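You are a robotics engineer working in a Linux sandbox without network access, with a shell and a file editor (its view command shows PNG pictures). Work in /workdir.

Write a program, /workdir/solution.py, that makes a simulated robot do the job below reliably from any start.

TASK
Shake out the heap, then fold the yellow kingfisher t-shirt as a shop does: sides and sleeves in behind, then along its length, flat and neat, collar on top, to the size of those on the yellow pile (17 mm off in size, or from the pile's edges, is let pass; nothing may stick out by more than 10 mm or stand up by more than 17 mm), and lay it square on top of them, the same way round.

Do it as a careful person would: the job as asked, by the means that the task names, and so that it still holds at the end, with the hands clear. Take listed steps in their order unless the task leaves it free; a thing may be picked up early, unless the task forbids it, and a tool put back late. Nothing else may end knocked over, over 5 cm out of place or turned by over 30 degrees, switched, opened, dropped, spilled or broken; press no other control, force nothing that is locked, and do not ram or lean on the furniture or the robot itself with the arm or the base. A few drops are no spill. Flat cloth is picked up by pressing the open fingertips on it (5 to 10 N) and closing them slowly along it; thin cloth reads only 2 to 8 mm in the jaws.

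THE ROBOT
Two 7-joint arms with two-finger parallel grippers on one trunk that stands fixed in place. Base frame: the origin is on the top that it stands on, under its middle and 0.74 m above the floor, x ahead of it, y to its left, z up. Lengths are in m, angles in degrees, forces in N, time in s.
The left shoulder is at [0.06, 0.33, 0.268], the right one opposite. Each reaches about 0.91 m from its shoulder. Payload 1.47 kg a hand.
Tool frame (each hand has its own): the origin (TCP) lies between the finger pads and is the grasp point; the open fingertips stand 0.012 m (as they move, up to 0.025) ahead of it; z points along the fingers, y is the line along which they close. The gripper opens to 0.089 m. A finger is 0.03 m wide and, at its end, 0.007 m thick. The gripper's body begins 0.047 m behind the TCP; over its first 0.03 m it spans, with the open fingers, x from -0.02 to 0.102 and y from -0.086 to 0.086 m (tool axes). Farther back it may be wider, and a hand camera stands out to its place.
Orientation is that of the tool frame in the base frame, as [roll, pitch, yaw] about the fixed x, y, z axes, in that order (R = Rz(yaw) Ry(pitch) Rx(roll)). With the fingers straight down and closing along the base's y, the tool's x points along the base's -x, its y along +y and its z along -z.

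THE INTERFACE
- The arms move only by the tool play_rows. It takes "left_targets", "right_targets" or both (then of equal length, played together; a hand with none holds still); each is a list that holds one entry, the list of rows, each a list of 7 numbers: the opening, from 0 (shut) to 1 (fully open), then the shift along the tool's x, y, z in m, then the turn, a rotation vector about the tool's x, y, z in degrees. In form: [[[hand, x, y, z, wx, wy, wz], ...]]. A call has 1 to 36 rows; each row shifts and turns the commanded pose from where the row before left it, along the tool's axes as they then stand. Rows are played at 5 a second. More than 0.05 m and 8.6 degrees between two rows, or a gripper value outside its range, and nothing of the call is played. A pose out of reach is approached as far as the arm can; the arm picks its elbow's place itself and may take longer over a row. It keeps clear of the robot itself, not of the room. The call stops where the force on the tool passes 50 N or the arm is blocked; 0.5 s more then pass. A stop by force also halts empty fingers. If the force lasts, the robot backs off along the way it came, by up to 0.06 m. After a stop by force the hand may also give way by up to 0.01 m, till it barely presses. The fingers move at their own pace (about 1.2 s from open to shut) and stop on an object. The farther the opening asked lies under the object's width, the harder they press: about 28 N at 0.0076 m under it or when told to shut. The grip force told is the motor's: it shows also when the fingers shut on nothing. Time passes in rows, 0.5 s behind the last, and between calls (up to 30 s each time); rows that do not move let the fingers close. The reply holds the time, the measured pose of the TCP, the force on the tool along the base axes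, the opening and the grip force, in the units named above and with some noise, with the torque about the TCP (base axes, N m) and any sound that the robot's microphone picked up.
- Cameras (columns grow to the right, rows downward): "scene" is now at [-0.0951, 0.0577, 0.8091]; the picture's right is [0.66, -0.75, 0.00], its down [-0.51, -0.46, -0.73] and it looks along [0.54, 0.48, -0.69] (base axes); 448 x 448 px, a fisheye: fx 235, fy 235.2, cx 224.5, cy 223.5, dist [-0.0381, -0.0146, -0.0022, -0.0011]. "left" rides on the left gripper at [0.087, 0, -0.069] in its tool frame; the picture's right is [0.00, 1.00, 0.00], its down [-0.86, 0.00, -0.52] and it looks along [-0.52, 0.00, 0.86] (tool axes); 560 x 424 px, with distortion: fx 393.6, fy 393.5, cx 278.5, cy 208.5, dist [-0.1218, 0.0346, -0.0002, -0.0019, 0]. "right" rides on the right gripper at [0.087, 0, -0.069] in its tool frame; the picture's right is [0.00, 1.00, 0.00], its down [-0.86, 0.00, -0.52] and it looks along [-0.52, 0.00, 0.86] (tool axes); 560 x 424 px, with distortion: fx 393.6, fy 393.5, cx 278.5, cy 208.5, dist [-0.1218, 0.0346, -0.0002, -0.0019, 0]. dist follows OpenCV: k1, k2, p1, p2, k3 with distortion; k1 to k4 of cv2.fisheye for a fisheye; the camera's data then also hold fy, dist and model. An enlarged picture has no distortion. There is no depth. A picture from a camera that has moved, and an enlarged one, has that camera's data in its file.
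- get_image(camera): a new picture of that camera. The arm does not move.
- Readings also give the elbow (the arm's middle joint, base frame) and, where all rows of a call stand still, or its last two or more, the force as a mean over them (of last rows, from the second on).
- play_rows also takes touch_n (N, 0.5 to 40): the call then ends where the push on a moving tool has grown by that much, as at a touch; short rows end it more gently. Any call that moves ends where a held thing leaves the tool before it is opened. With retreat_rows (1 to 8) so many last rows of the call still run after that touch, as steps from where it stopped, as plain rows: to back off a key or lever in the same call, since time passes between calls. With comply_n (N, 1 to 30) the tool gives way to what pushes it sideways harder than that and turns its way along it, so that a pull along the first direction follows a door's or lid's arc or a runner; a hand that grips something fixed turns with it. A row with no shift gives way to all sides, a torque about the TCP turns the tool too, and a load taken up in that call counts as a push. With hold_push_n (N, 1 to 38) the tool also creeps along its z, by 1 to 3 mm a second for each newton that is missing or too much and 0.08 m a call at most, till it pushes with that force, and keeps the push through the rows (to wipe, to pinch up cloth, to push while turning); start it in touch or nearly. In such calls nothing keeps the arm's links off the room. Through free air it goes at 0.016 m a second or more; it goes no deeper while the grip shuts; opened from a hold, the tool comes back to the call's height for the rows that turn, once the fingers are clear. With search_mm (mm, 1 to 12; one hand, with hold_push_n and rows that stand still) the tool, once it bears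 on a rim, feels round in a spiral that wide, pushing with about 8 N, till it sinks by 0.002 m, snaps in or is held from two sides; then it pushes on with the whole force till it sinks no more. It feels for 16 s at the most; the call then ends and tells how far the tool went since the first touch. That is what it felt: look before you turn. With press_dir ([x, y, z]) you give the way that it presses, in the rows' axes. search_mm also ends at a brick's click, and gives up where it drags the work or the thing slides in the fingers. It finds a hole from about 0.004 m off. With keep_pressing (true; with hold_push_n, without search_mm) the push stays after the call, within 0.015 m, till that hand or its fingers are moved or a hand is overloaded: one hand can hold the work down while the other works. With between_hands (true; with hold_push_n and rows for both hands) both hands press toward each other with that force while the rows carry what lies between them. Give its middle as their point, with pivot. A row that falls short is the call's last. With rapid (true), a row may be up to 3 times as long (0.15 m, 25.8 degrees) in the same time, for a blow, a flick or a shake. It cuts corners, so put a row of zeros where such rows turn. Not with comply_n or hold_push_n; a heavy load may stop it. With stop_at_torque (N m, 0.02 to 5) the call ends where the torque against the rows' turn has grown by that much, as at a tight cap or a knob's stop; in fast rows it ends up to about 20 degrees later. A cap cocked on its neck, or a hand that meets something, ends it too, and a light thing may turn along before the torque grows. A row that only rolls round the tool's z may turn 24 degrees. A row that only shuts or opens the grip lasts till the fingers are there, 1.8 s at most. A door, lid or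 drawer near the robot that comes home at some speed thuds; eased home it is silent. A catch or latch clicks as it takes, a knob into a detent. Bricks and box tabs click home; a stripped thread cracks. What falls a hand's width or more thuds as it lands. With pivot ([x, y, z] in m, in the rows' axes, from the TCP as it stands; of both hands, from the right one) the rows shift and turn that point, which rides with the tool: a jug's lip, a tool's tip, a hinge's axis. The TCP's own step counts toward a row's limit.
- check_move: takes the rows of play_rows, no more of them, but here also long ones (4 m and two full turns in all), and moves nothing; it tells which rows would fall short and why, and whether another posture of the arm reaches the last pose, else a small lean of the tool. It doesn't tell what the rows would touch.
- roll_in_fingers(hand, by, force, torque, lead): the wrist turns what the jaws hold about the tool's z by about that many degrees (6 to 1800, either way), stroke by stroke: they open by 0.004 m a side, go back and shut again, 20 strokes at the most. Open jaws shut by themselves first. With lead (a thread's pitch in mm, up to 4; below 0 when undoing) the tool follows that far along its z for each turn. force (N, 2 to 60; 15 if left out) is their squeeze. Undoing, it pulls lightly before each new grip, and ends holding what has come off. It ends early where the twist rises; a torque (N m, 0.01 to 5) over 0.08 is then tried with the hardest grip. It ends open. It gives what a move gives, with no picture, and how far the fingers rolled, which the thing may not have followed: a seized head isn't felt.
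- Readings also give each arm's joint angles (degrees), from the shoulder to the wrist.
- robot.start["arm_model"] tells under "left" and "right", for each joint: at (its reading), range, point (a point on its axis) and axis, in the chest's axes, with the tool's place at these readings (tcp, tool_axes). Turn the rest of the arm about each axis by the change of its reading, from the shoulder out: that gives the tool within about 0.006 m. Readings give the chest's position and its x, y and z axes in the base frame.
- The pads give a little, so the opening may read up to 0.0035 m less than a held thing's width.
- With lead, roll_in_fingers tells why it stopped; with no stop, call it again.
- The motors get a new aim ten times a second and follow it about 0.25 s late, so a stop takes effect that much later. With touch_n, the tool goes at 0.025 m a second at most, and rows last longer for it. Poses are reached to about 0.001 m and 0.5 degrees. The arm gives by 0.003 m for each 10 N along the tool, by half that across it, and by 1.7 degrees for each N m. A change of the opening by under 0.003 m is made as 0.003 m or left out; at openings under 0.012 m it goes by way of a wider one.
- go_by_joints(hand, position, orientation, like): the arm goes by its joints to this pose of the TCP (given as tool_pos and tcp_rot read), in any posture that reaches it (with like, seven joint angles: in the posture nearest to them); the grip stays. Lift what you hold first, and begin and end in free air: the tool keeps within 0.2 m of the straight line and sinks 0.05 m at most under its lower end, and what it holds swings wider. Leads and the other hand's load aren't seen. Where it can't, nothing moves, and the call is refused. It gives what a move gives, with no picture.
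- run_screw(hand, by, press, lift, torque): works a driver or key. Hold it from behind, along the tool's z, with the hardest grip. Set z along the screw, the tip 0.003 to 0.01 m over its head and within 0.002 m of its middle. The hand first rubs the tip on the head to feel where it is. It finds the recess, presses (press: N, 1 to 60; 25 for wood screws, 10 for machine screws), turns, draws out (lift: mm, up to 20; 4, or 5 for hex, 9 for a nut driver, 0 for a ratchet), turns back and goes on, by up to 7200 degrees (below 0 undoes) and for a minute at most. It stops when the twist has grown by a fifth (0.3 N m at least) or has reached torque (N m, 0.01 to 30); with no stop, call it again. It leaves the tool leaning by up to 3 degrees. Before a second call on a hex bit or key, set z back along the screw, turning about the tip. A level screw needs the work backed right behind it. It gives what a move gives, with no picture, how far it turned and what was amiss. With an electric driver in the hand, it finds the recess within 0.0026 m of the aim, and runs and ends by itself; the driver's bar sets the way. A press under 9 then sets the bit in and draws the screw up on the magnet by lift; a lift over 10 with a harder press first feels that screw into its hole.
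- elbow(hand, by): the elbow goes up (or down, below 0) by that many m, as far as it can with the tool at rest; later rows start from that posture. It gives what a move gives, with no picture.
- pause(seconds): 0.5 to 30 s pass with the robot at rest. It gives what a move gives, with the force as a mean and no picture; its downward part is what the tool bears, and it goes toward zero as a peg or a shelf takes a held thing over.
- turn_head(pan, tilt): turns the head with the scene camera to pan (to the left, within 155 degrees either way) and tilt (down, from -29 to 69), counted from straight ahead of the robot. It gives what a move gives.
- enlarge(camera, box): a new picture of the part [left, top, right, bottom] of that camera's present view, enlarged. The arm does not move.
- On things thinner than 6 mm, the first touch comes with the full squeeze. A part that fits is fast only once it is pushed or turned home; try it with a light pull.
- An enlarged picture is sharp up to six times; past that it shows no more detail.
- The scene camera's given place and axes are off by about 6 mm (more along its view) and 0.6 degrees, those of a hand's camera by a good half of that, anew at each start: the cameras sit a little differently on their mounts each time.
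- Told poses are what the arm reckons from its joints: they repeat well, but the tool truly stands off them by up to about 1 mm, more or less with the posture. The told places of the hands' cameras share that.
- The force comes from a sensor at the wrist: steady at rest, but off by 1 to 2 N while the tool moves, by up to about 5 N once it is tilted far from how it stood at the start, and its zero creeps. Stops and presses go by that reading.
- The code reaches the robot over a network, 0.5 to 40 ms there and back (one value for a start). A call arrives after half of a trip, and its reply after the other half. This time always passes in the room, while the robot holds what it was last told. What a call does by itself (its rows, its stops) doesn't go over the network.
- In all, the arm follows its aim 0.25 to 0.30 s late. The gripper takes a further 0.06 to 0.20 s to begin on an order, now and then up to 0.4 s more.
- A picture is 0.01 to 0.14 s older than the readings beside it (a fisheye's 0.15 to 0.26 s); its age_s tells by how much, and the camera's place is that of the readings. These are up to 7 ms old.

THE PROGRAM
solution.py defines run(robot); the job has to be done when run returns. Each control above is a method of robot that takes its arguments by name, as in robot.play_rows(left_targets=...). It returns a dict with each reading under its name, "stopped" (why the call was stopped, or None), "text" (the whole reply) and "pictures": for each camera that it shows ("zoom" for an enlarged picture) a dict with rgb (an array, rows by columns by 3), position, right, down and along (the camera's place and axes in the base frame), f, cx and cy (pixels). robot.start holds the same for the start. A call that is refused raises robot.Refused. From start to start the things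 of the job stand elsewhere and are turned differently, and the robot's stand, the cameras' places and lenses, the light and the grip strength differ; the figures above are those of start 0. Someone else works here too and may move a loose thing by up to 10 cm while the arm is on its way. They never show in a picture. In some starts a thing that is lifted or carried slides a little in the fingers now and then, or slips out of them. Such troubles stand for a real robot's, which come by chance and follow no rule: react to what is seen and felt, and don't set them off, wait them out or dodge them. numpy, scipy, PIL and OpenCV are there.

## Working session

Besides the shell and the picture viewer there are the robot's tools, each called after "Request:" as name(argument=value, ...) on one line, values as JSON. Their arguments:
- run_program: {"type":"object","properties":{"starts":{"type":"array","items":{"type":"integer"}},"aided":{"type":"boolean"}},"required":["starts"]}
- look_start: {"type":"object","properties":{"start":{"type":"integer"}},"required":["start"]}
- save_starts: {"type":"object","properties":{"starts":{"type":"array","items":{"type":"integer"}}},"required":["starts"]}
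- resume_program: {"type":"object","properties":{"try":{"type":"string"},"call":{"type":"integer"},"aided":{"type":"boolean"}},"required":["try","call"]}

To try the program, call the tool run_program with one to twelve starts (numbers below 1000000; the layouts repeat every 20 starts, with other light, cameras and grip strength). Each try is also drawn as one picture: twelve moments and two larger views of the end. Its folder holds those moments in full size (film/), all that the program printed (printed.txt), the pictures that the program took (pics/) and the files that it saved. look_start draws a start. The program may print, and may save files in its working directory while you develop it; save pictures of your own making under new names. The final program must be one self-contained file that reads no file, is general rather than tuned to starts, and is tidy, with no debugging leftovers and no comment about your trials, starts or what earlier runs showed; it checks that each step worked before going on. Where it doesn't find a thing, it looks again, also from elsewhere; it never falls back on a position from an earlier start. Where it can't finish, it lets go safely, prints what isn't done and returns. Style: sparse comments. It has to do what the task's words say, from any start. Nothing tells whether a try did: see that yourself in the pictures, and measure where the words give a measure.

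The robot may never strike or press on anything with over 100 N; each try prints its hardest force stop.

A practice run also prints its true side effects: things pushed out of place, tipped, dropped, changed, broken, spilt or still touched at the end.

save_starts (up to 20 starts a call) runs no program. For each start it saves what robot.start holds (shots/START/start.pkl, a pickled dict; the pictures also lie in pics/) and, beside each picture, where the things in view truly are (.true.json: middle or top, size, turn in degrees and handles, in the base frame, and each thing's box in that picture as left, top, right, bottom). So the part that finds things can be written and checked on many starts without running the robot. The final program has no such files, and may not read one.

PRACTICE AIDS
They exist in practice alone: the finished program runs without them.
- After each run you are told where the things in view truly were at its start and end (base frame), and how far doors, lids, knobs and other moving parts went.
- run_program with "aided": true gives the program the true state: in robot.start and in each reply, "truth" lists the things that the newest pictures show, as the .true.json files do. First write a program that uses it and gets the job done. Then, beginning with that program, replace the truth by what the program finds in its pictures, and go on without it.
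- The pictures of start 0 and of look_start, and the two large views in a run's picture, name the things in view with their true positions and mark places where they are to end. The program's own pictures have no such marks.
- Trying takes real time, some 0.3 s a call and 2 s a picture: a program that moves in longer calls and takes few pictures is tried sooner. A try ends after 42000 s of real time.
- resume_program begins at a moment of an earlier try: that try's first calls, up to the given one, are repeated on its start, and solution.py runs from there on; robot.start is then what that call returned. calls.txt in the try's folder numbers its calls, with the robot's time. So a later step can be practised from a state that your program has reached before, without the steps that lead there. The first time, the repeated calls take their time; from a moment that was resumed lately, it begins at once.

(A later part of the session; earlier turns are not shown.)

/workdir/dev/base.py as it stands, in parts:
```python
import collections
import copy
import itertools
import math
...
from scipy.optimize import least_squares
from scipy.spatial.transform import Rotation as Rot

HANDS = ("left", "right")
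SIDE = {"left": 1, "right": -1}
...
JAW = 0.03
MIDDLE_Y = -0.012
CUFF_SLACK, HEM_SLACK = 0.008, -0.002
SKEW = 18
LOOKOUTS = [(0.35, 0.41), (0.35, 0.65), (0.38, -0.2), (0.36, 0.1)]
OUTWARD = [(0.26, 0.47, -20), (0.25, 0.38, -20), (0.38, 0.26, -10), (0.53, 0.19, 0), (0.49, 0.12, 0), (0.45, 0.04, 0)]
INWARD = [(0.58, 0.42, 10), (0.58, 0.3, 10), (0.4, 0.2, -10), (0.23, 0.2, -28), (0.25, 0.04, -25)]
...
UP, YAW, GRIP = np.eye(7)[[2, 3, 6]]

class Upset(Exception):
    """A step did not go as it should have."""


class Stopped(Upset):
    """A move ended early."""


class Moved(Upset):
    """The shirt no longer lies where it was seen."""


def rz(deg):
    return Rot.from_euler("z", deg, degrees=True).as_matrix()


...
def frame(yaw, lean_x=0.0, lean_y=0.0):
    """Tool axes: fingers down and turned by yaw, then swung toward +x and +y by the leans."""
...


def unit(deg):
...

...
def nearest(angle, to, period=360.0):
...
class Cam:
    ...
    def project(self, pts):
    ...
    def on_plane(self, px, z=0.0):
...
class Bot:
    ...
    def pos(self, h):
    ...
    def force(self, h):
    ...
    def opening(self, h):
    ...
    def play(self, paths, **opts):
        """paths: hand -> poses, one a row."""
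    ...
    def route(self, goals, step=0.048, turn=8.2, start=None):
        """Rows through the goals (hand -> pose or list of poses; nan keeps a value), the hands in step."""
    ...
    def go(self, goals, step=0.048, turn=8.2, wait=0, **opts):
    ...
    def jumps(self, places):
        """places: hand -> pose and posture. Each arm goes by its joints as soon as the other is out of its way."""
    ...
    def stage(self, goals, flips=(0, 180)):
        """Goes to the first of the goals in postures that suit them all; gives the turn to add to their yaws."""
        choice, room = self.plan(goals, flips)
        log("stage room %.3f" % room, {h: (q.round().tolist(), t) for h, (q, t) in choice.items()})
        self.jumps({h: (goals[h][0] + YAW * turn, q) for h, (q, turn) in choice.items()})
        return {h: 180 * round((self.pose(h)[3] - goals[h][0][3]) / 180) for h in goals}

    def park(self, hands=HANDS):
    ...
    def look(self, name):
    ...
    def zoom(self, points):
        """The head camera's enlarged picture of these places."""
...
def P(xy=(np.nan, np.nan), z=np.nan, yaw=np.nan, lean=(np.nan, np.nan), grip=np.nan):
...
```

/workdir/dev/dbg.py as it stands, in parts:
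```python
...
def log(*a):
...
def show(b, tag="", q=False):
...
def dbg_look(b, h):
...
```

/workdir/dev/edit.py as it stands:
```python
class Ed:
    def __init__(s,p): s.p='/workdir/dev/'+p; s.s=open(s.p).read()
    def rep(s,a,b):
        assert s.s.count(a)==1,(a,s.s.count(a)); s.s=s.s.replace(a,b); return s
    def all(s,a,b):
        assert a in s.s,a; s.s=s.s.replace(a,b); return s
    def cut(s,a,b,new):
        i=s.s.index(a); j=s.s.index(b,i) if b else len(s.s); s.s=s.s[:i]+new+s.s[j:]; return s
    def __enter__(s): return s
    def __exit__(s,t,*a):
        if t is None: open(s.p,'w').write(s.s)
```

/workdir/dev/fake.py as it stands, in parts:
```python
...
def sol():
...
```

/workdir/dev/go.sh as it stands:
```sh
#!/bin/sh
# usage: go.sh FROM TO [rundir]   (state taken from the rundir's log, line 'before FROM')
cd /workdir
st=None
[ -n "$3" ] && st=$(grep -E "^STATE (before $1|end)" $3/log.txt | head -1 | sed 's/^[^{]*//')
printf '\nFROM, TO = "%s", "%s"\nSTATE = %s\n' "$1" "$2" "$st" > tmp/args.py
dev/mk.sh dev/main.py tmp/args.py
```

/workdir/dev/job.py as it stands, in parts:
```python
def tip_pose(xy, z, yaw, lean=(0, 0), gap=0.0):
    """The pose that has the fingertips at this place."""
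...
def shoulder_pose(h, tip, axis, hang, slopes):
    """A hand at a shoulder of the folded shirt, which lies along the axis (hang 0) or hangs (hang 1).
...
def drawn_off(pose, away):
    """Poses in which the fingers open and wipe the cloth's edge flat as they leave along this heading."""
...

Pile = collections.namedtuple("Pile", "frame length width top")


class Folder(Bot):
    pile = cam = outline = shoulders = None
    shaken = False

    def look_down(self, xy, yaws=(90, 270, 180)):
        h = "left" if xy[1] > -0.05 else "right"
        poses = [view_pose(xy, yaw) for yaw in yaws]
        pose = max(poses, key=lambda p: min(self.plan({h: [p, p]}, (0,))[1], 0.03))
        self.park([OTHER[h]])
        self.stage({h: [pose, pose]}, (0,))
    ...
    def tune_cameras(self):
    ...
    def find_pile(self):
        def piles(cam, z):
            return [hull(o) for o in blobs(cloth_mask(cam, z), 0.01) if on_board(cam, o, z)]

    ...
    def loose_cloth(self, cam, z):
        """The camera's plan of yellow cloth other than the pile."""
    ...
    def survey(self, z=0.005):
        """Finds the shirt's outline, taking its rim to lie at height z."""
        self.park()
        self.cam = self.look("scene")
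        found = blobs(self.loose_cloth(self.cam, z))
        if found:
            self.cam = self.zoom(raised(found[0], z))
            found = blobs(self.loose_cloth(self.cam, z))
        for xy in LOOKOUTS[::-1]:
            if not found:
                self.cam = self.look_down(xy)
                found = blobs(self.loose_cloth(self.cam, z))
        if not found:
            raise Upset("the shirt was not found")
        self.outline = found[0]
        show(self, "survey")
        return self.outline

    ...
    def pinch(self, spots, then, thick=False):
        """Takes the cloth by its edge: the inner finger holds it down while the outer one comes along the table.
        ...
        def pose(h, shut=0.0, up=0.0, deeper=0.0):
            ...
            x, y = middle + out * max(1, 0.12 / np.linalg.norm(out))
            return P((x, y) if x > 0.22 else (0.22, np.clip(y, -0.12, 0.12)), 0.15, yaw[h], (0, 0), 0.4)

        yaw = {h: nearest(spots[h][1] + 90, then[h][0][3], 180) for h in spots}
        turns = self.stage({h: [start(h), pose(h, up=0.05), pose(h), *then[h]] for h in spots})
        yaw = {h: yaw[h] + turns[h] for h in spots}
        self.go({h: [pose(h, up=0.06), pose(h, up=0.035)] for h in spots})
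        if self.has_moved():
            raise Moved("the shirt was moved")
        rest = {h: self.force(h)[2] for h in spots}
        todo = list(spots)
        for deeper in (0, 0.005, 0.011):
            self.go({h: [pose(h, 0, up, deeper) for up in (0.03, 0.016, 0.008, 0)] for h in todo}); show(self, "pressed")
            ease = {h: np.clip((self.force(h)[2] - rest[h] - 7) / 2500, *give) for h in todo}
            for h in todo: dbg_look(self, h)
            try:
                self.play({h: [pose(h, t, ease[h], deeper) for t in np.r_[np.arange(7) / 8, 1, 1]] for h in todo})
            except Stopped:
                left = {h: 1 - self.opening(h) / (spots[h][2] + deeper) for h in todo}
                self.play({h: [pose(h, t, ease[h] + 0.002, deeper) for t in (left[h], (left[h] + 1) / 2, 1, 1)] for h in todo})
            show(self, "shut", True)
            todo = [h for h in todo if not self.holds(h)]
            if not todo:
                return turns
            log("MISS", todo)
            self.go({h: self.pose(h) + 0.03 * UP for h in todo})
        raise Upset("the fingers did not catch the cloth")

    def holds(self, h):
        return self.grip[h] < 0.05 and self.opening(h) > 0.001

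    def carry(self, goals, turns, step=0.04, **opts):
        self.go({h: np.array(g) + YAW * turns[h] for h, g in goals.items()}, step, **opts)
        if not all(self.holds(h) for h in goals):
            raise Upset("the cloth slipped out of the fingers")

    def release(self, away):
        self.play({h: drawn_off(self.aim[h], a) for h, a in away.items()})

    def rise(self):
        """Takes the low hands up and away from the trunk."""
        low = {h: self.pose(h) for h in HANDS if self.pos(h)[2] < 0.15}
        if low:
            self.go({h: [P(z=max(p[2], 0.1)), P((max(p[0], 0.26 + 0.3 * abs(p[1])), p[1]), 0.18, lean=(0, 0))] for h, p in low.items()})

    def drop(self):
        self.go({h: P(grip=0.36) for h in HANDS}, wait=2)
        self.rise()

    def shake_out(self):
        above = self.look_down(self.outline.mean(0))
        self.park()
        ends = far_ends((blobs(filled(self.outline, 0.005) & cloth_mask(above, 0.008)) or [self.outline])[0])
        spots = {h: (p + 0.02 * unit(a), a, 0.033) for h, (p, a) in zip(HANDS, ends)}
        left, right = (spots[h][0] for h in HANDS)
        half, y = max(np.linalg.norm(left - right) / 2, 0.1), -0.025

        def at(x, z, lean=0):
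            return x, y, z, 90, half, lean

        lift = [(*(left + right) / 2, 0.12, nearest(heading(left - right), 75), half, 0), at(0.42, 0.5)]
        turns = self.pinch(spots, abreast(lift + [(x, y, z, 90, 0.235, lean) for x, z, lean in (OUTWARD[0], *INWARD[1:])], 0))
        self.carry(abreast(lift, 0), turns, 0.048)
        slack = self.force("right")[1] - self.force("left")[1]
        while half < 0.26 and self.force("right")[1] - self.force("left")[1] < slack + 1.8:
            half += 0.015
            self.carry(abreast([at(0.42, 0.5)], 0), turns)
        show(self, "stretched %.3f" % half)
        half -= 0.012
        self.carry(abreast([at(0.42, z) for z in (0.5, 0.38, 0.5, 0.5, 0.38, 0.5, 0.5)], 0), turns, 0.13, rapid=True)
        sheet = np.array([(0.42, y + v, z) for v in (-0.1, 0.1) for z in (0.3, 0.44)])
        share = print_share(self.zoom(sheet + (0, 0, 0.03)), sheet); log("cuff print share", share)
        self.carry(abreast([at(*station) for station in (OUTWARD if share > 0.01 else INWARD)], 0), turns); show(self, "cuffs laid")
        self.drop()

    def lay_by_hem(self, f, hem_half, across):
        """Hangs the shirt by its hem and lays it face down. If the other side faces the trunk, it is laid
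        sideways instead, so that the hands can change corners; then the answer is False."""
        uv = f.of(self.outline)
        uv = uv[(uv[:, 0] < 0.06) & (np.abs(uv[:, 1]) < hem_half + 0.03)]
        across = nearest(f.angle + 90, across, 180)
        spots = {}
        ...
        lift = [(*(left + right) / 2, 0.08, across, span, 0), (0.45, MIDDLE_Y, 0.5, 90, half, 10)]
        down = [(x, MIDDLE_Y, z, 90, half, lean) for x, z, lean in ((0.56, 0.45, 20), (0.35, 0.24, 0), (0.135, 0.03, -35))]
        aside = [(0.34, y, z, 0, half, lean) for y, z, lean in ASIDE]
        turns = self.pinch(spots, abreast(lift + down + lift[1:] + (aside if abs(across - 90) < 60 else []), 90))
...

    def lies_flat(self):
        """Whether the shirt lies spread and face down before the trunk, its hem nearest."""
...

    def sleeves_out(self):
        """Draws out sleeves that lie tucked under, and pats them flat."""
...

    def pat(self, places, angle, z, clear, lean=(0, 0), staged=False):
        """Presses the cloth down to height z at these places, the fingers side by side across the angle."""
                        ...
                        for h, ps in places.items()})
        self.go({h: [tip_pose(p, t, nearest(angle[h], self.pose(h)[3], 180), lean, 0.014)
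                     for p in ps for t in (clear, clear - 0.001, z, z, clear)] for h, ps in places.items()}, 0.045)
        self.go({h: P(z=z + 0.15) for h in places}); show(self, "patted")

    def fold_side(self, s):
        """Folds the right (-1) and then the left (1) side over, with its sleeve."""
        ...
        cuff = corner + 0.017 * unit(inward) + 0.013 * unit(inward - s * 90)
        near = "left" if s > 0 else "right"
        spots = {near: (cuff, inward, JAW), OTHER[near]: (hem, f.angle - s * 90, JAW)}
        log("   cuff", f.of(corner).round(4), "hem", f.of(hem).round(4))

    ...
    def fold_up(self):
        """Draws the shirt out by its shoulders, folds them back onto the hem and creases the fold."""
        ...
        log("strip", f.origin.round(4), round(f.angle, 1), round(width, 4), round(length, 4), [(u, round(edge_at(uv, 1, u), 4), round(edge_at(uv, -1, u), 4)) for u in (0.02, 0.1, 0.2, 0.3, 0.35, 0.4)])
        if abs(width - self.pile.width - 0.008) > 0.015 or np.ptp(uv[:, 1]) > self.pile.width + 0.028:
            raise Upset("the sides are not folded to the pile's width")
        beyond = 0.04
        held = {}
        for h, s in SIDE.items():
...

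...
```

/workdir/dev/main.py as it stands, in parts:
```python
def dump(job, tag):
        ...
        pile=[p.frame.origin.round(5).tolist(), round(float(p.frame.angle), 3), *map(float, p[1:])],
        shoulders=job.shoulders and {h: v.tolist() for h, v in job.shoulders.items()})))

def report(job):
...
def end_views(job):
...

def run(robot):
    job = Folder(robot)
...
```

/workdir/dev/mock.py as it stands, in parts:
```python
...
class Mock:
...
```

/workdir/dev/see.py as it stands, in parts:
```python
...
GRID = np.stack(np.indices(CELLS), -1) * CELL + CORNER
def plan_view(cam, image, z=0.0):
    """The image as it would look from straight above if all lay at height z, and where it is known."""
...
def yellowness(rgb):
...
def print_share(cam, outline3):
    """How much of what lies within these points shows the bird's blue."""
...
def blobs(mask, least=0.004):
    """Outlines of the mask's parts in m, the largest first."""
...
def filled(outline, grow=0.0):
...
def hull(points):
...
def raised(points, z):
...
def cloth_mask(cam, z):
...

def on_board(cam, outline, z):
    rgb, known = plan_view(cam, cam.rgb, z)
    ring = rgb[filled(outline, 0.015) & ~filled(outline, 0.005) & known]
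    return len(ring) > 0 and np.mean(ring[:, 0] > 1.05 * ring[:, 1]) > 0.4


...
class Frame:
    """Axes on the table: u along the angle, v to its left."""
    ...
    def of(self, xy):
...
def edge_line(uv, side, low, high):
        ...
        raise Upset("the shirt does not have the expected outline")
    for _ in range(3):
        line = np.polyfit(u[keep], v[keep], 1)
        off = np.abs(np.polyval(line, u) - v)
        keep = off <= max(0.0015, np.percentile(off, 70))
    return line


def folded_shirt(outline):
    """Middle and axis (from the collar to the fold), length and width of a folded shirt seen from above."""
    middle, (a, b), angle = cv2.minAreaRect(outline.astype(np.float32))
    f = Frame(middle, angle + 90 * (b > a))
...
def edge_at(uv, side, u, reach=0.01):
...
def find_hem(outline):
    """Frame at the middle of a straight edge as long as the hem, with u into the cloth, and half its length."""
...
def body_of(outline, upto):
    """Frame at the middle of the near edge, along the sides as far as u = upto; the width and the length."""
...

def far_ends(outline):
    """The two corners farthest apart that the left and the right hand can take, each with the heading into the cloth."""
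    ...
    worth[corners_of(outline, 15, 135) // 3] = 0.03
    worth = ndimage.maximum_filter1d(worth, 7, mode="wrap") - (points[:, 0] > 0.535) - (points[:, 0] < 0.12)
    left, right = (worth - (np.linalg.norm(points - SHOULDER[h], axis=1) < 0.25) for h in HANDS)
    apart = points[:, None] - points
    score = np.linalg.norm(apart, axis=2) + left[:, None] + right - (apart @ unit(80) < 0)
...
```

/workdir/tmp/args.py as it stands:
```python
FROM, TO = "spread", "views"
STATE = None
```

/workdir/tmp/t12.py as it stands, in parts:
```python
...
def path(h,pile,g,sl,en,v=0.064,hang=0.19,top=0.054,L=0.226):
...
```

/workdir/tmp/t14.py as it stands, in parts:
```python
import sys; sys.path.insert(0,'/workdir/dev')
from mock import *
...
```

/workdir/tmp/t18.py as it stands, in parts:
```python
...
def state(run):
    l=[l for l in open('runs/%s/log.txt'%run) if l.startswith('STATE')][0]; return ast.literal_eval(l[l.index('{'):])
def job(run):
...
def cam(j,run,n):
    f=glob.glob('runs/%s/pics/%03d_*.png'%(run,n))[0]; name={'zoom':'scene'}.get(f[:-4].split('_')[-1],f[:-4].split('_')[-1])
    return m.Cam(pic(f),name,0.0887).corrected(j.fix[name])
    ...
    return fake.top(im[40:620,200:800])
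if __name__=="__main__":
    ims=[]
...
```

View /workdir/tmp/m.jpg

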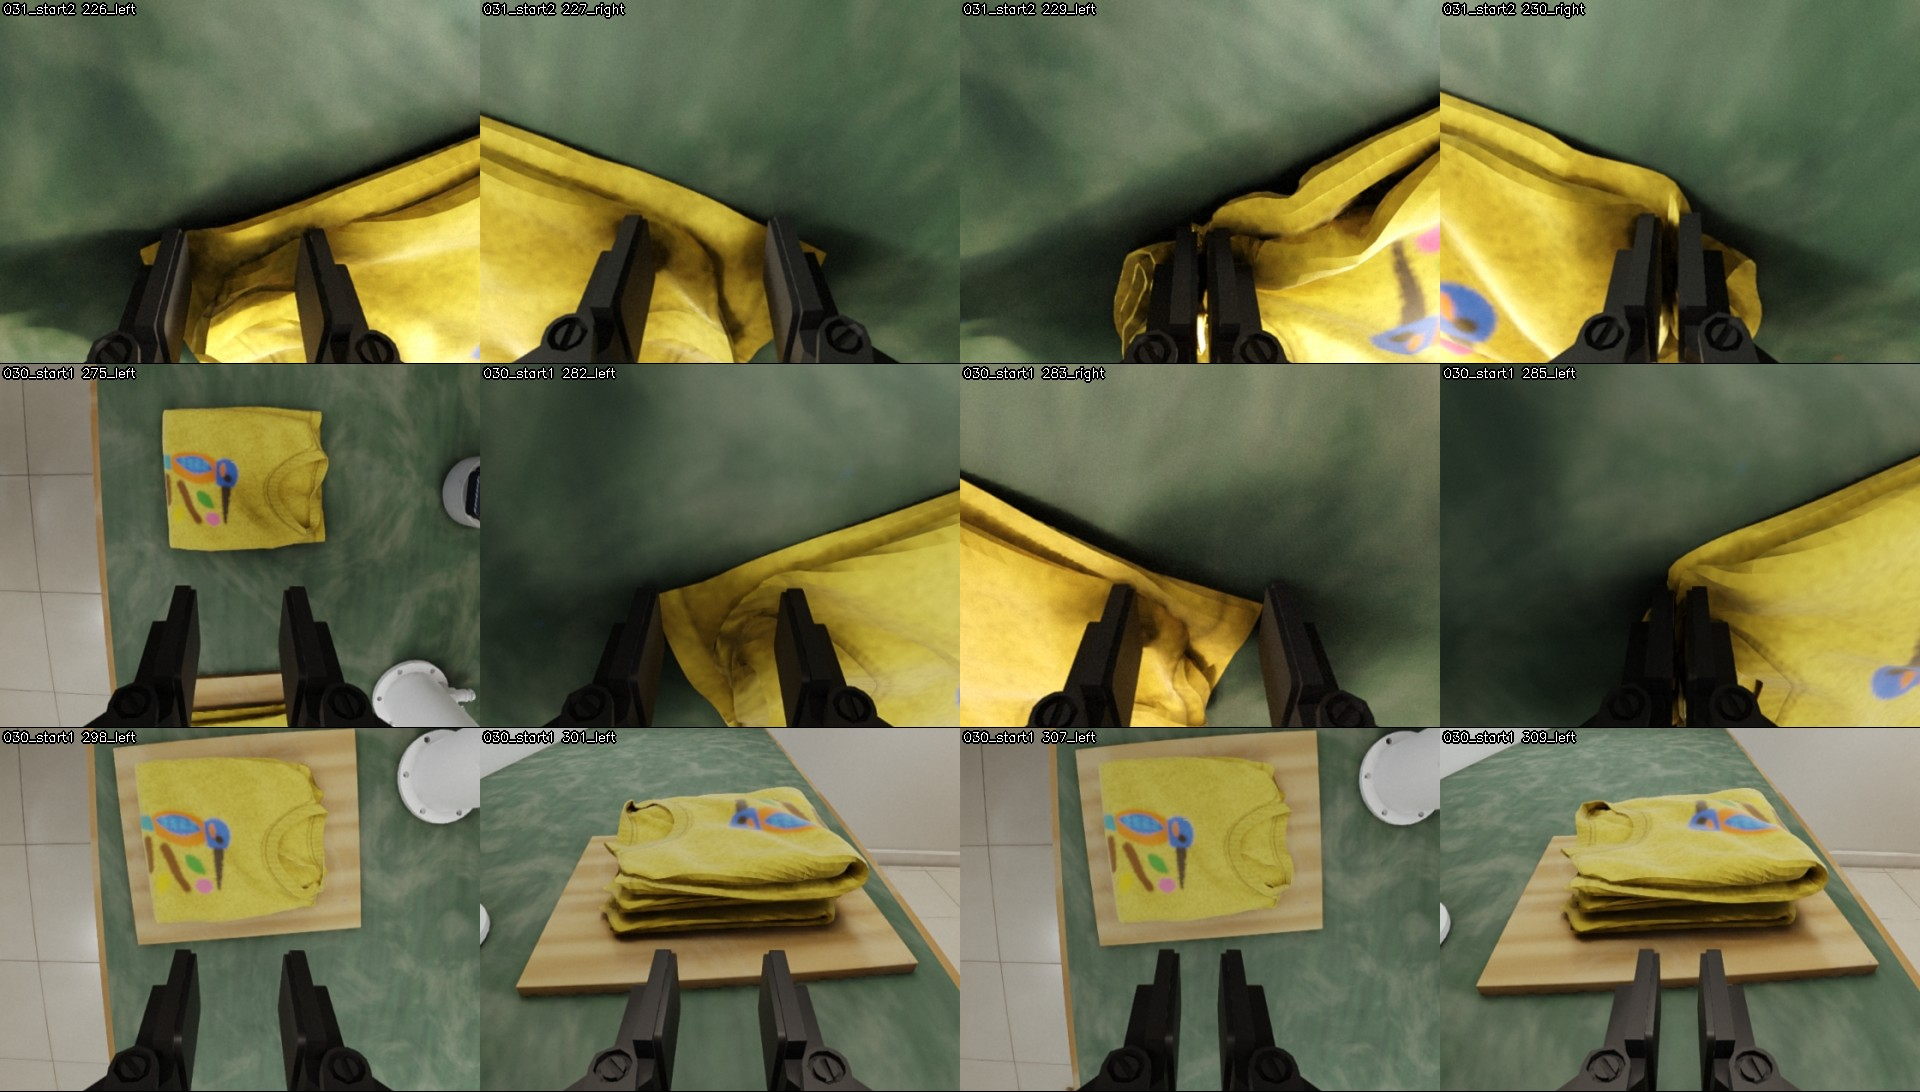

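```bash
cd /workdir
cp dev/job.py tmp/job_031.py; cat > tmp/ed.py <<'E'
import sys; sys.path.insert(0,'/workdir/dev')
from edit import Ed
with Ed('base.py') as e:
    e.cut('class Upset', 'def rz(', '''class Upset(Exception):
    """A step did not go as it should have."""


class Hitch(Upset):
    """An upset that may have left the shirt as it was."""


class Stopped(Hitch):
    """A move ended early."""


''')
    e.rep('from scipy.spatial.transform', 'from scipy.spatial import cKDTree\nfrom scipy.spatial.transform')
    e.rep('SKEW = 18\n', 'SKEW = 18\nBOARD_RIM = 0.052\n')
    e.rep('''        self.jumps({h: (goals[h][0] + YAW * turn, q)''', '''        if room < -0.02:
            raise Upset("the shirt lies out of the arms' reach")
        self.jumps({h: (goals[h][0] + YAW * turn, q)''')
with Ed('see.py') as e:
    e.rep('''def on_board(cam, outline, z):
    rgb, known = plan_view(cam, cam.rgb, z)
    ring = rgb[filled(outline, 0.015) & ~filled(outline, 0.005) & known]
    return len(ring) > 0 and np.mean(ring[:, 0] > 1.05 * ring[:, 1]) > 0.4
''', '''def wood_share(cam, outline, z, inner, outer):
    """How much of the band between these distances outside the outline shows the board."""
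    rgb, known = plan_view(cam, cam.rgb, z)
    band = rgb[filled(outline, outer) & ~filled(outline, inner) & known]
    wood = (band[:, 0] > 1.05 * band[:, 1]) & (band[:, 0] > 1.2 * band[:, 2]) & (yellowness(band) < 0.4)
    return wood.sum() / max(len(band), 1)


def same_shape(a, b):
    """Whether two outlines differ by little more than a shift and a turn."""
    a, b = (o - GRID[filled(o)].mean(0) for o in (a, b))
    turned = [Frame((0, 0), angle).of(a) for angle in range(-30, 31, 2)]
    return min(max(cKDTree(p).query(q)[0].max() for p, q in ((t, b), (b, t))) for t in turned) < 0.018
''')
    e.rep('def far_ends(outline):', 'def far_ends(outline, clearance):')
    e.rep('- (points[:, 0] < 0.12)\n', '- (points[:, 0] < 0.12)\n    worth -= clearance(points) < 0.025\n')
with Ed('job.py') as e:
    e.rep('''Pile = collections.namedtuple("Pile", "frame length width top")
''', '''class Pile(collections.namedtuple("Pile", "frame length width top")):
    def clearance(self, points):
        """How far the points lie to the right of the pile's board."""
        return -self.frame.of(points)[..., 1] - self.width / 2 - BOARD_RIM

    def has_moved(self, cam):
        rim = [self.frame.at(u * self.length, v * self.width) for u, v in ((-0.4, -0.5), (0.5, -0.5), (0.5, 0.5), (-0.4, 0.5))]
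        share = wood_share(cam, np.array(rim), self.top, -0.022, -0.006); log("wood", cam.name, round(share, 3))
        return share > 0.22
''')
    e.rep('pile = cam = outline = shoulders = None', 'pile = cam = outline = trail = None')
    e.rep('if on_board(cam, o, z)]', 'if wood_share(cam, o, z, 0.005, 0.015) > 0.35]')
    e.rep('''        self.cam = self.look("scene")
        found = blobs(self.loose_cloth(self.cam, z))
''', '''        self.cam = self.look("scene")
        if self.pile.has_moved(self.cam):
            self.find_pile()
            self.park()
        found = blobs(self.loose_cloth(self.cam, z))
''')
    e.rep('raise Moved("the shirt was moved")', 'raise Hitch("the shirt was moved")')
    e.rep('''            show(self, "shut", True)
            todo = [h for h in todo if not self.holds(h)]
            if not todo:
                return turns
''', '''            for _ in range(3):
                if any(self.opening(h) > 0.0035 and self.last[h + "_grasp_force"] < 10 for h in todo):
                    show(self, "still closing")
                    self.play({h: [self.aim[h]] * 3 for h in todo})
            show(self, "shut", True)
            todo = [h for h in todo if self.opening(h) < 0.001]
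            if not todo:
                self.trail = {h: [] for h in spots}
                return turns
''')
    e.rep('raise Upset("the fingers did not catch the cloth")', 'raise Hitch("the fingers did not catch the cloth")')
    e.cut('    def holds(self, h):', '    def rise(self):', '''    def holds(self, h):
        return self.grip[h] < 0.05 and self.opening(h) > 0.0004

    def carry(self, goals, turns, step=0.04, **opts):
        paths = self.route({h: np.array(g) + YAW * turns[h] for h, g in goals.items()}, step)
        try:
            self.play(paths, **opts)
        finally:
            reached = np.argmin(sum(np.linalg.norm(np.array(p)[:, :3] - self.pos(h), axis=1) for h, p in paths.items()))
            self.trail = {h: self.trail[h] + p[:reached + 1] for h, p in paths.items()}
        if not all(self.holds(h) for h in goals):
            raise Hitch("the cloth slipped out of the fingers")

    def release(self, away):
        self.trail = None
        self.play({h: drawn_off(self.aim[h], a) for h, a in away.items()})

    def let_go(self):
        """Takes what the hands still hold back the way it came, and leaves it on the table."""
        with contextlib.suppress(Upset, self.robot.Refused):
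            if self.trail and self.trail["left"] and any(self.holds(h) for h in HANDS):
                self.go({h: poses[::-1] for h, poses in self.trail.items()})
        with contextlib.suppress(Upset, self.robot.Refused):
            self.drop()

''')
    e.rep('''    def drop(self):
''', '''    def drop(self):
        self.trail = None
''')
    e.rep('or [self.outline])[0])', 'or [self.outline])[0], self.pile.clearance)')
    e.rep('''        down = [(x, MIDDLE_Y, z, 90, half, lean) for x, z, lean in ((0.56, 0.45, 20), (0.35, 0.24, 0), (0.135, 0.03, -35))]
''', '''        # The left cuff needs room for a finger between itself and the board.
        shy = np.clip(0.04 - self.pile.clearance((0.42, MIDDLE_Y + 0.243)), 0, 0.045); log("shy", shy)
        bed = Frame((0.135, MIDDLE_Y - shy / 3), -math.degrees(shy / 0.43))
        down = [(*bed.at(u, 0), z, bed.angle + 90, half, lean) for u, z, lean in ((0.425, 0.45, 20), (0.215, 0.24, 0), (0, 0.03, -35))]
''')
    e.cut('    def sleeves_out(self):', '    def pat(self', '''    def brush(self, f, length, hands):
        """Tips over sleeves that stand up or lie folded back."""
        stroke = ((0.1, 0.11, 0.12), (0.1, 0.11, 0.05), (0.1, 0.11, 0.013), (0.15, 0.225, 0.012), (0.155, 0.24, 0.035), (0.155, 0.24, 0.14))
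        paths = {h: np.array([tip_pose(f.at(length - u, SIDE[h] * v), z, f.angle + 114 * SIDE[h], gap=0.04) for u, v, z in stroke])
                 for h in hands}
        turns = self.stage(paths)
        self.go({h: path + YAW * turns[h] for h, path in paths.items()}, 0.025)

    def splay(self, f):
        """Draws out sleeves that lie tucked under."""
        uv = f.of(self.outline)
        spots, paths = {}, {}
        for h, s in SIDE.items():
            inward = f.angle + 180 + 28 * s
            at = f.at(edge_at(uv[:, ::-1], 1, 0.154 * s), 0.154 * s) + 0.017 * unit(inward)
            spots[h] = (at, inward, JAW)
            paths[h] = [P(at + u * f.U + s * v * f.V, z, inward + 90 * s, (0, 0), 0) for u, v, z in
                        ((-0.042, 0.002, 0.16), (-0.032, 0.007, 0.12), (-0.007, -0.058, 0.04), (0.003, 0.004, 0.035))]
        self.carry(paths, self.pinch(spots, paths), 0.03)
        self.drop()

    def sleeves_out(self):
        for least, mend in ((0.06, "brush"), (0.048, "splay"), (0.048, "brush"), (0, None)):
            f, width, length = body_of(self.outline, 0.22)
            reach = {h: (s * f.of(self.outline)[:, 1]).max() - width / 2 for h, s in SIDE.items()}; log("sleeves", reach)
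            short = [h for h in HANDS if reach[h] < least]
            if not short or not mend:
                break
            self.brush(f, length, short) if mend == "brush" else self.splay(f)
            self.survey()
        spots = ((0.089, 0.16), (0.124, 0.165), (0.159, 0.17), (0.114, 0.205), (0.144, 0.205))
        self.pat({h: [f.at(length - u, SIDE[h] * v) for u, v in spots] for h in HANDS},
                 {h: f.angle + 25 * SIDE[h] for h in HANDS}, 0.002, 0.035)

''')
    e.rep('''        near = "left" if s > 0 else "right"
''', '''        log("clearance", self.pile.clearance(corner))
        if self.pile.clearance(corner) < 0.012:
            raise Upset("the sleeve lies too near the pile")
        near = "left" if s > 0 else "right"
''')
    e.cut('        beyond = 0.04\n', None, '''        beyond, back, out = 0.04, 0.036, 0.25 - f.origin[0]
        held = {h: edge_at(uv, s, length - 0.06) - s * 0.024 for h, s in SIDE.items()}

        def poses(g, stations, ahead=0.0):
            return {h: [tip_pose(g.at(u + SIDE[h] * ahead, v), z, g.angle + 180 + 90 * SIDE[h], lean * g.U) for u, z, lean in stations]
                    for h, v in held.items()}

        line = length - back
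        draw = poses(f, ((line + 0.01, 0.02, -3), (line + out, 0.04, 0)))
        over = ((line - 0.03, 0.075, 0), (line - 0.1, 0.09, 5), (line - 0.25, 0.08, 10),
                (back - beyond + 0.05, 0.06, 15), (back - beyond + 0.012, 0.035, 20), (back - beyond, 0.02, 20))
        g = Frame(f.at(out, 0), f.angle)
        turns = self.pinch({h: (f.at(line, v), f.angle + 180, 0.038) for h, v in held.items()},
                           {h: draw[h] + poses(g, over)[h] for h in HANDS})
        self.carry(draw, turns); show(self, "drawn")
        found = blobs(self.loose_cloth(self.zoom([(*g.at(u, v), 0) for u in (-0.06, 0.3) for v in (-0.14, 0.14)]), 0.005))
        if not found or abs(g.of(found[0])[:, 0].min()) > 0.04:
            raise Upset("the shirt did not follow when it was drawn out")
        # The shirt swings toward the hand with the deeper bite; that hand has to stop short by as much.
        g = body_of(found[0], 0.2)[0]
        ahead = g.U @ (self.pos("right") - self.pos("left"))[:2] / 2
        log("hem now", g.origin, g.angle, ahead)
        self.carry(poses(g, over, ahead), turns); show(self, "collar folded")
        for h in HANDS: dbg_look(self, h)
        self.release(dict.fromkeys(HANDS, g.angle + 180))
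        self.rise()
        g, _, length = body_of(self.survey(0.012), 0.17); log("before crease", g.origin, g.angle, length)
        self.pat({"right": [g.at(length - 0.012, v) for v in (0.016, -0.016, 0.048, -0.048, 0.078, -0.078)]},
                 {"right": g.angle}, 0.006, 0.045)

    def stack(self):
        """Takes all layers beside the collar and lays the shirt on the pile."""
        self.find_pile()
        self.survey(0.01)
        self.look_down(self.outline.mean(0)); self.park()  #DBG
        f, length, width = folded_shirt(hull(self.outline))
        log("package", f.origin.round(4), round(f.angle, 1), round(width, 4), round(length, 4))
        if abs(length - self.pile.length - 0.004) > 0.02:
            raise Upset("the shirt is not folded to the pile's length")
        hang, half = length - 0.042, 0.07
        spots = {h: (f.at(length / 2 - hang, s * half), f.angle - SKEW * s, 0.046) for h, s in SIDE.items()}
        pile, top = self.pile.frame, self.pile.top + 0.007

        def lay(h, g, z, slopes):
            poses = [shoulder_pose(h, (*g.at(length / 2, SIDE[h] * half), top + hang + 0.035), g.angle, 1, slopes)]
            for t in np.arange(13) / 12:
                back, up = np.abs(unit(90 - 90 * t)) ** 1.2
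                tip = (*g.at(length / 2 - hang * back, SIDE[h] * half), z + 0.007 + (hang - 0.012) * up)
                poses.append(shoulder_pose(h, tip, g.angle, 1 - t, slopes))
            return poses

        lift = {h: lay(h, f, 0, (80, 0))[-2::-2] for h in HANDS}
        down = {"left": lay("left", pile, top, (110, 0)), "right": lay("right", pile, top, (78, -30))}
        away = {h: pile.angle + 180 - SKEW * s for h, s in SIDE.items()}
        turns = self.pinch(spots, {h: lift[h] + down[h][1::3] + drawn_off(down[h][-1], away[h])[4:] for h in HANDS}, True)
        for h in HANDS: dbg_look(self, h)
        self.carry(lift, turns, 0.04); show(self, "lifted")
        sheet = [(*f.at(length / 2, v), z) for v in (-0.13, 0.13) for z in (0.03, 0.32)]
        cam = self.zoom(sheet + [(*f.at(-length / 2, v), 0) for v in (-0.13, 0.13)])
        if blobs(self.loose_cloth(cam, 0) & ~filled(hull(cam.on_plane(cam.project(sheet))[:, :2]), 0.01), 0.001):
            log("LAYERS?")
        self.carry({h: down[h][:1] * 3 for h in HANDS}, turns, 0.03)
        for cam in (self.look("left"), self.look("right"), self.zoom([(*pile.at(u, v), z) for u in (-0.15, 0.15) for v in (-0.13, 0.13) for z in (0, 0.15)])): self.pile.has_moved(cam)  #DBG
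        self.carry(down, turns, 0.03); show(self, "laid", True)
        for h in HANDS: dbg_look(self, h)
        self.release(away); show(self, "released", True)
        self.go({"left": P(pile.at(0.03, 0.1), 0.25, lean=(0, 0)), "right": P((0.4, 0.05), 0.25, lean=(0, 0))})
        end_views(self)  #DBG

    def smooth(self):
        """Pats the shirt flat on the pile, as deep as a first press shows that it gives."""
        pile, z = self.pile.frame, self.pile.top + 0.026
        self.park(["right"])
        poses = [tip_pose(pile.at(0.03, 0), z + up, pile.angle + 180, gap=0.014) for up in (0.12, 0.04)]
        turn = self.stage({"left": poses})["left"]
        self.go({"left": poses[1] + YAW * turn})
        rest = self.force("left")[2]
        while self.force("left")[2] < rest + 4 and z > self.pile.top + 0.006:
            z -= 0.002
            self.go({"left": tip_pose(pile.at(0.03, 0), z, pile.angle + 180 + turn, gap=0.014)}); show(self, "felt %.3f" % z)
        self.go({"left": poses[1] + YAW * turn})
        rows = ((0.092, (0, 0.035, -0.035, 0.07, -0.07), 0), (0.055, (0.07, 0.025, -0.025, -0.07), 0), (0.018, (-0.07, -0.025, 0.025, 0.07), 0),
                (-0.02, (0.07, 0.025, -0.025, -0.07), -5), (-0.057, (-0.07, -0.035, 0.035, 0.07), -12), (-0.088, (0.07, 0.042, -0.042, -0.07), -15))
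        for u, vs, lean in rows:
            self.pat({"left": [pile.at(u, v) for v in vs]}, {"left": pile.angle}, z + 0.002 - lean * 0.0002, z + 0.04, (lean, 0), lean == 0)

    def faults(self):
        """What keeps the shirt from lying square on the pile, as seen from above."""
        f, length, width, top = self.pile
        cam = self.look_down(f.origin)
        self.park()
        found = [o for o in blobs(cloth_mask(cam, top + 0.02), 0.01) if np.linalg.norm(o.mean(0) - f.origin) < 0.1]
        if not found or self.still_loose():
            return ["the shirt does not lie on the pile"]
        uv = f.of(found[0])
        over = np.r_[uv.max(0), -uv.min(0)] - np.array([length, width] * 2) / 2; log("over", over.round(4), print_share(cam, raised(found[0], top + 0.02)))
        return ["the shirt is not square with the pile's edges"] * int(np.abs(over).max() > 0.02)

    def still_loose(self):
        return bool(blobs(self.loose_cloth(self.look("scene"), 0.005)))
''')
with Ed('base.py') as e:
    e.rep('import collections\n','import collections\nimport contextlib\n')
E
python3 tmp/ed.py && cat tmp/t14.py && grep -n "" runs/031_start2/calls.txt | sed -n 60,76p
```

```text
import sys; sys.path.insert(0,'/workdir/dev')
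from mock import *
m=fake.sol(); m.show=lambda b,t='',q=0: print('##',t,round(b.last['clock'],1),[b.pose(h).round(3).tolist() for h in m.HANDS]); m.dbg_look=lambda b,h:0; m.end_views=lambda j:0
r=Mock(); j=m.Folder(r); j.fix={k:np.array(v) for k,v in m.STATE['fix'].items()}
P='runs/024_start3/pics/'
r.scene=P+'149_scene.png'; j.head=j.look('scene'); r.hand=[P+'166_left.png']
o,a,*rest=m.STATE['pile']; j.pile=m.Pile(m.Frame(o,a),*rest); j.find_pile=lambda:0; j.has_moved=lambda:0
r.scene=P+'150_zoom.png'
j.hem=m.Frame((0.25,-0.01),-2); j.look_down=lambda *a:0
m.folded_shirt=lambda o:(m.Frame((0.345,-0.013),-2),0.229,0.195)
for o,a in (((0.34,0.417),14),((0.334,0.39),-9),((0.365,0.43),-9),((0.365,0.43),12)):
    j.pile=j.pile._replace(frame=m.Frame(o,a)); j.stack(); j.smooth()
60:60 89.6 s get_image
61:61 92.0 s play_rows
62:62 95.3 s play_rows
63:63 95.4 s enlarge
64:64 100.2 s play_rows
65:65 102.0 s play_rows
66:66 104.3 s play_rows
67:67 106.2 s go_by_joints
68:68 108.6 s go_by_joints
69:69 108.6 s get_image
70:70 108.7 s enlarge
71:71 111.4 s go_by_joints
72:72 115.3 s go_by_joints
73:73 116.5 s play_rows
74:74 116.5 s enlarge
75:75 118.0 s play_rows
76:76 118.0 s get_image
```

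```bash
cd /workdir && cat > tmp/ed.py <<'E'
import sys; sys.path.insert(0,'/workdir/dev')
from edit import Ed
with Ed('job.py') as e:
    e.rep('''        self.play({h: drawn_off(self.aim[h], a) for h, a in away.items()})
''','''        try:
            self.play({h: drawn_off(self.aim[h], a) for h, a in away.items()})
        except Stopped:
            self.drop()
''')
    e.rep('''        self.go({h: [tip_pose(p, t, nearest(angle[h], self.pose(h)[3], 180), lean, 0.014)
                     for p in ps for t in (clear, clear - 0.001, z, z, clear)] for h, ps in places.items()}, 0.045)
        self.go({h: P(z=z + 0.15) for h in places}); show(self, "patted")
''','''        with contextlib.suppress(Stopped):
            self.go({h: [tip_pose(p, t, nearest(angle[h], self.pose(h)[3], 180), lean, 0.014)
                         for p in ps for t in (clear, clear - 0.001, z, z, clear)] for h, ps in places.items()}, 0.045)
        self.go({h: P(z=z + 0.15) for h in places}); show(self, "patted")
''')
    e.rep('''        if abs(width - self.pile.width - 0.008) > 0.015 or np.ptp(uv[:, 1]) > self.pile.width + 0.028:
''','''        if abs(width - self.pile.width - 0.008) > 0.015 or np.ptp(uv[:, 1]) > self.pile.width + 0.028 or length < 0.41:
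''')
    e.rep('''        if not found or self.still_loose():
''','''        if not found or blobs(self.loose_cloth(self.look("scene"), 0.005)):
''')
    e.cut('    def still_loose(self):', None, '''    def fold_and_stack(self):
        """After a hitch that left the shirt as it was, that step is done again; after other upsets, all of them."""
        steps = [self.spread, self.sleeves_out, lambda: self.fold_side(-1), lambda: self.fold_side(1), self.fold_up, self.stack]
        step = upsets = 0
        step = self.first  #DBG
        while step < len(steps):
            if step > self.final: return  #DBG
            dump(self, "before %s clock %.1f" % (NAMES[step], self.last["clock"]))  #DBG
            try:
                steps[step]()
                step += 1
            except (Upset, self.robot.Refused) as why:
                log("UPSET in", NAMES[step], why); show(self, "upset", True); dbg_look(self, "scene")
                upsets += 1
                if upsets > RETRIES:
                    raise
                before = self.outline
                self.let_go()
                if not (isinstance(why, Hitch) and step and same_shape(before, self.survey())):
                    step = 0
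''')
with Ed('base.py') as e:
    e.rep('SKEW = 18\n','SKEW = 18\nRETRIES = 6\n')
with Ed('main.py') as e:
    e.rep(''',
        shoulders=job.shoulders and {h: v.tolist() for h, v in job.shoulders.items()})))''',')))')
    e.cut('def run(robot):',None,'''NAMES = "spread sleeves right left up stack smooth views".split()

def run(robot):
    global RETRIES
    RETRIES = 2
    job = Folder(robot)
    job.first, job.final = NAMES.index(FROM), NAMES.index(TO)
    if STATE:
        job.head = job.look("scene"); job.shaken = True
        job.fix = {k: np.array(v) for k, v in STATE["fix"].items()}
        o, a, *rest = STATE["pile"]; job.pile = Pile(Frame(o, a), *rest)
        if FROM == "sleeves": job.survey()
    else:
        job.tune_cameras(); job.find_pile(); log([t for t in job.last.get("truth") or [] if t["name"].startswith("folded")][-1:])
    try:
        job.fold_and_stack()
        if job.final >= 6:
            dump(job, "before smooth clock %.1f" % job.last["clock"])
            job.smooth(); end_views(job); log("FAULTS", job.faults())
        else:
            job.survey()
    except (Upset, robot.Refused) as why:
        log("GAVE UP", why); job.let_go()
    dump(job, "end clock %.1f" % job.last["clock"])
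''')
E
python3 tmp/ed.py && dev/go.sh spread views runs/031_start2 && cat > tmp/t20.py <<'E'
import sys; sys.path.insert(0,'/workdir/dev')
from mock import *
import ast
m=fake.sol(); m.show=lambda b,t='',q=0: None; m.dbg_look=lambda b,h:0; m.end_views=lambda j:0
def state(run):
    l=[l for l in open('runs/%s/log.txt'%run) if l.startswith('STATE')][0]; return ast.literal_eval(l[l.index('{'):])
def mk(run):
    r=Mock(); j=m.Folder(r); S=state(run); j.fix={k:np.array(v) for k,v in S['fix'].items()}
    o,a,*rest=S['pile']; j.pile=m.Pile(m.Frame(o,a),*rest); P='runs/%s/pics/'%run
    r.scene=P+'005_scene.png'; j.head=j.look('scene'); j.has_moved=lambda:0; j.find_pile=lambda:0; r.hand=[P+'021_left.png']
    return r,j,P
def moved(j,dy,da):
    def survey(z=0.005):
        j.park(); j.cam=j.look('scene'); o=m.blobs(j.loose_cloth(j.cam,z))[0]
        f=m.Frame((0.1,-0.01),0); g=m.Frame((0.1,-0.01+dy),da); uv=f.of(o); j.outline=g.origin+uv@np.array([g.U,g.V]); return j.outline
    j.survey=survey
if __name__=="__main__":
  for dy,da in ((0,0),(-0.015,-6)):
    print('=====',dy,da)
    r,j,P=mk('031_start7')
    if dy: j.pile=j.pile._replace(frame=m.Frame((0.334,0.389),-6))
    m.print_share=lambda *a:1
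    r.scene=P+'084_zoom.png'; j.survey(); print('hem'); j.lay_by_hem(*m.find_hem(j.outline),180)
    moved(j,dy,da)
    r.scene=P+'105_zoom.png'; j.survey(); print('sleeves',j.lies_flat()); f,w,l=m.body_of(j.outline,0.22); j.brush(f,l,['left']); j.brush(f,l,m.HANDS); j.splay(f); j.sleeves_out()
    print('right'); j.fold_side(-1)
    r.scene=P+'134_zoom.png'; print('left'); j.fold_side(1)
    r.scene=P+'154_zoom.png'; print('up'); z=j.zoom
    def zoom(p): r.scene=P+'165_zoom.png'; return z(p)
    j.zoom=zoom
    try: j.fold_up()
    except m.Upset as e: print('UPSET',e)
E
python3 tmp/t20.py 2>&1 | cut -c1-200 | grep -vE "rooms|^wood|misfit"
```

```text
===== 0 0
hem
shy 0.0029261280775221554
stage room -0.000 {'left': ([28.0, -41.0, 25.0, 162.0, 19.0, 57.0, 39.0], np.float64(-180.0)), 'right': ([49.0, 36.0, 0.0, 79.0, 0.0, 65.0, 47.0], np.float64(0.0))}
print share 1
flat? [ 0.1005 -0.0094] 1.9 0.3156 [0.4404 0.4372]
sleeves False
stage room 0.040 {'left': ([30.0, -0.0, 0.0, 132.0, 0.0, 48.0, -34.0], np.float64(0.0))}
stage room 0.040 {'left': ([30.0, -0.0, 0.0, 132.0, 0.0, 48.0, -34.0], np.float64(0.0)), 'right': ([30.0, 1.0, 0.0, 130.0, -0.0, 49.0, 142.0], np.float64(180.0))}
stage room 0.039 {'left': ([22.0, 3.0, 0.0, 127.0, 0.0, 50.0, 142.0], np.float64(0.0)), 'right': ([22.0, 6.0, 0.0, 124.0, -0.0, 51.0, -41.0], np.float64(180.0))}
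sleeves {'left': np.float64(0.08382862642877417), 'right': np.float64(0.08067503479138344)}
stage room 0.047 {'left': ([23.0, -3.0, 0.0, 135.0, 0.0, 48.0, 50.0], np.float64(0.0)), 'right': ([23.0, -1.0, 0.0, 132.0, -0.0, 49.0, 47.0], np.float64(0.0))}
right
side -1 [ 0.1005 -0.0094] 1.9 0.3156 0.4404 line [ 0.1336 -0.1015] [ 0.4734 -0.0903]
clearance 0.5021896983130407
   cuff [ 0.3369 -0.2359] hem [ 0.0232 -0.141 ]
stage room 0.019 {'left': ([0.0, 23.0, 75.0, 121.0, -27.0, 56.0, 92.0], np.float64(0.0)), 'right': ([15.0, -9.0, 0.0, 141.0, -0.0, 48.0, 43.0], np.float64(0.0))}
left
side 1 [0.0992 0.0199] 1.9 0.2568 0.4408 line [0.1272 0.0806] [0.4669 0.0948]
clearance 0.024103136923216993
   cuff [0.334  0.2132] hem [0.024  0.1099]
stage room 0.014 {'left': ([15.0, -13.0, 0.0, 145.0, 0.0, 49.0, 47.0], np.float64(0.0)), 'right': ([0.0, 23.0, 75.0, 121.0, -27.0, 56.0, 88.0], np.float64(0.0))}
up
strip [ 0.1003 -0.0166] 2.8 0.1906 0.4428 [(0.02, np.float64(0.0943), np.float64(-0.0898)), (0.1, np.float64(0.095), np.float64(-0.0945)), (0.2, np.float64(0.0956), np.float64(-0.0961)), (0.3, np.floa
stage room 0.015 {'left': ([-22.0, 21.0, 50.0, 112.0, -19.0, 55.0, 130.0], np.float64(0.0)), 'right': ([-20.0, 24.0, 50.0, 109.0, -22.0, 57.0, 127.0], np.float64(0.0))}
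hem now [0.25325808 0.0197944 ] -2.3854195933941638 0.006480619522614887
ELBOW left [-0.046 -0.051 -0.056 -0.061 -0.068 -0.079 -0.112 -0.139]
UPSET the elbow would come too near the wall
===== -0.015 -6
hem
shy 0.03503351908492491
stage room -0.000 {'left': ([28.0, -41.0, 25.0, 162.0, 19.0, 57.0, 39.0], np.float64(-180.0)), 'right': ([49.0, 36.0, 0.0, 79.0, 0.0, 65.0, 47.0], np.float64(0.0))}
print share 1
flat? [ 0.1005 -0.0245] -4.1 0.3156 [0.4404 0.4372]
sleeves False
stage room 0.055 {'left': ([35.0, 6.0, 0.0, 124.0, 0.0, 50.0, -35.0], np.float64(0.0))}
stage room 0.032 {'left': ([35.0, 6.0, 0.0, 124.0, 0.0, 50.0, -35.0], np.float64(0.0)), 'right': ([25.0, -5.0, 0.0, 137.0, -0.0, 48.0, 143.0], np.float64(180.0))}
stage room 0.039 {'left': ([28.0, 10.0, 0.0, 118.0, -0.0, 52.0, 141.0], np.float64(0.0)), 'right': ([17.0, -0.0, 0.0, 131.0, -0.0, 49.0, -41.0], np.float64(180.0))}
sleeves {'left': np.float64(0.08382829947705842), 'right': np.float64(0.08067478585680526)}
stage room 0.038 {'left': ([29.0, 4.0, 0.0, 127.0, 0.0, 50.0, 50.0], np.float64(0.0)), 'right': ([18.0, -7.0, 0.0, 139.0, -0.0, 48.0, 47.0], np.float64(0.0))}
right
side -1 [ 0.1005 -0.0245] -4.1 0.3156 0.4404 line [ 0.1238 -0.1196] [ 0.4629 -0.1439]
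clearance 0.5170131943750021
   cuff [ 0.3369 -0.2359] hem [ 0.0232 -0.141 ]
stage room 0.025 {'left': ([0.0, 23.0, 75.0, 121.0, -27.0, 56.0, 86.0], np.float64(0.0)), 'right': ([34.0, -18.0, -25.0, 147.0, -10.0, 49.0, 51.0], np.float64(0.0))}
left
side 1 [0.1024 0.0048] -4.1 0.2568 0.4408 line [0.1366 0.0622] [0.4759 0.0409]
clearance 0.039013194375002135
   cuff [0.334  0.2132] hem [0.024  0.1099]
stage room 0.014 {'left': ([21.0, -6.0, 0.0, 137.0, 0.0, 49.0, 47.0], np.float64(0.0)), 'right': ([0.0, 23.0, 75.0, 121.0, -27.0, 56.0, 94.0], np.float64(0.0))}
up
strip [ 0.0996 -0.0316] -3.2 0.1906 0.4428 [(0.02, np.float64(0.0943), np.float64(-0.0898)), (0.1, np.float64(0.095), np.float64(-0.0945)), (0.2, np.float64(0.0956), np.float64(-0.0961)), (0.3, np.flo
stage room 0.008 {'left': ([-13.0, 29.0, 50.0, 103.0, -26.0, 60.0, 133.0], np.float64(0.0)), 'right': ([-28.0, 16.0, 50.0, 117.0, -15.0, 53.0, 123.0], np.float64(0.0))}
hem now [0.25325808 0.0197944 ] -2.3854195933941638 -0.0010101215686743386
ELBOW left [-0.057 -0.063 -0.068 -0.073 -0.08  -0.091 -0.124 -0.149]
UPSET the elbow would come too near the wall
```

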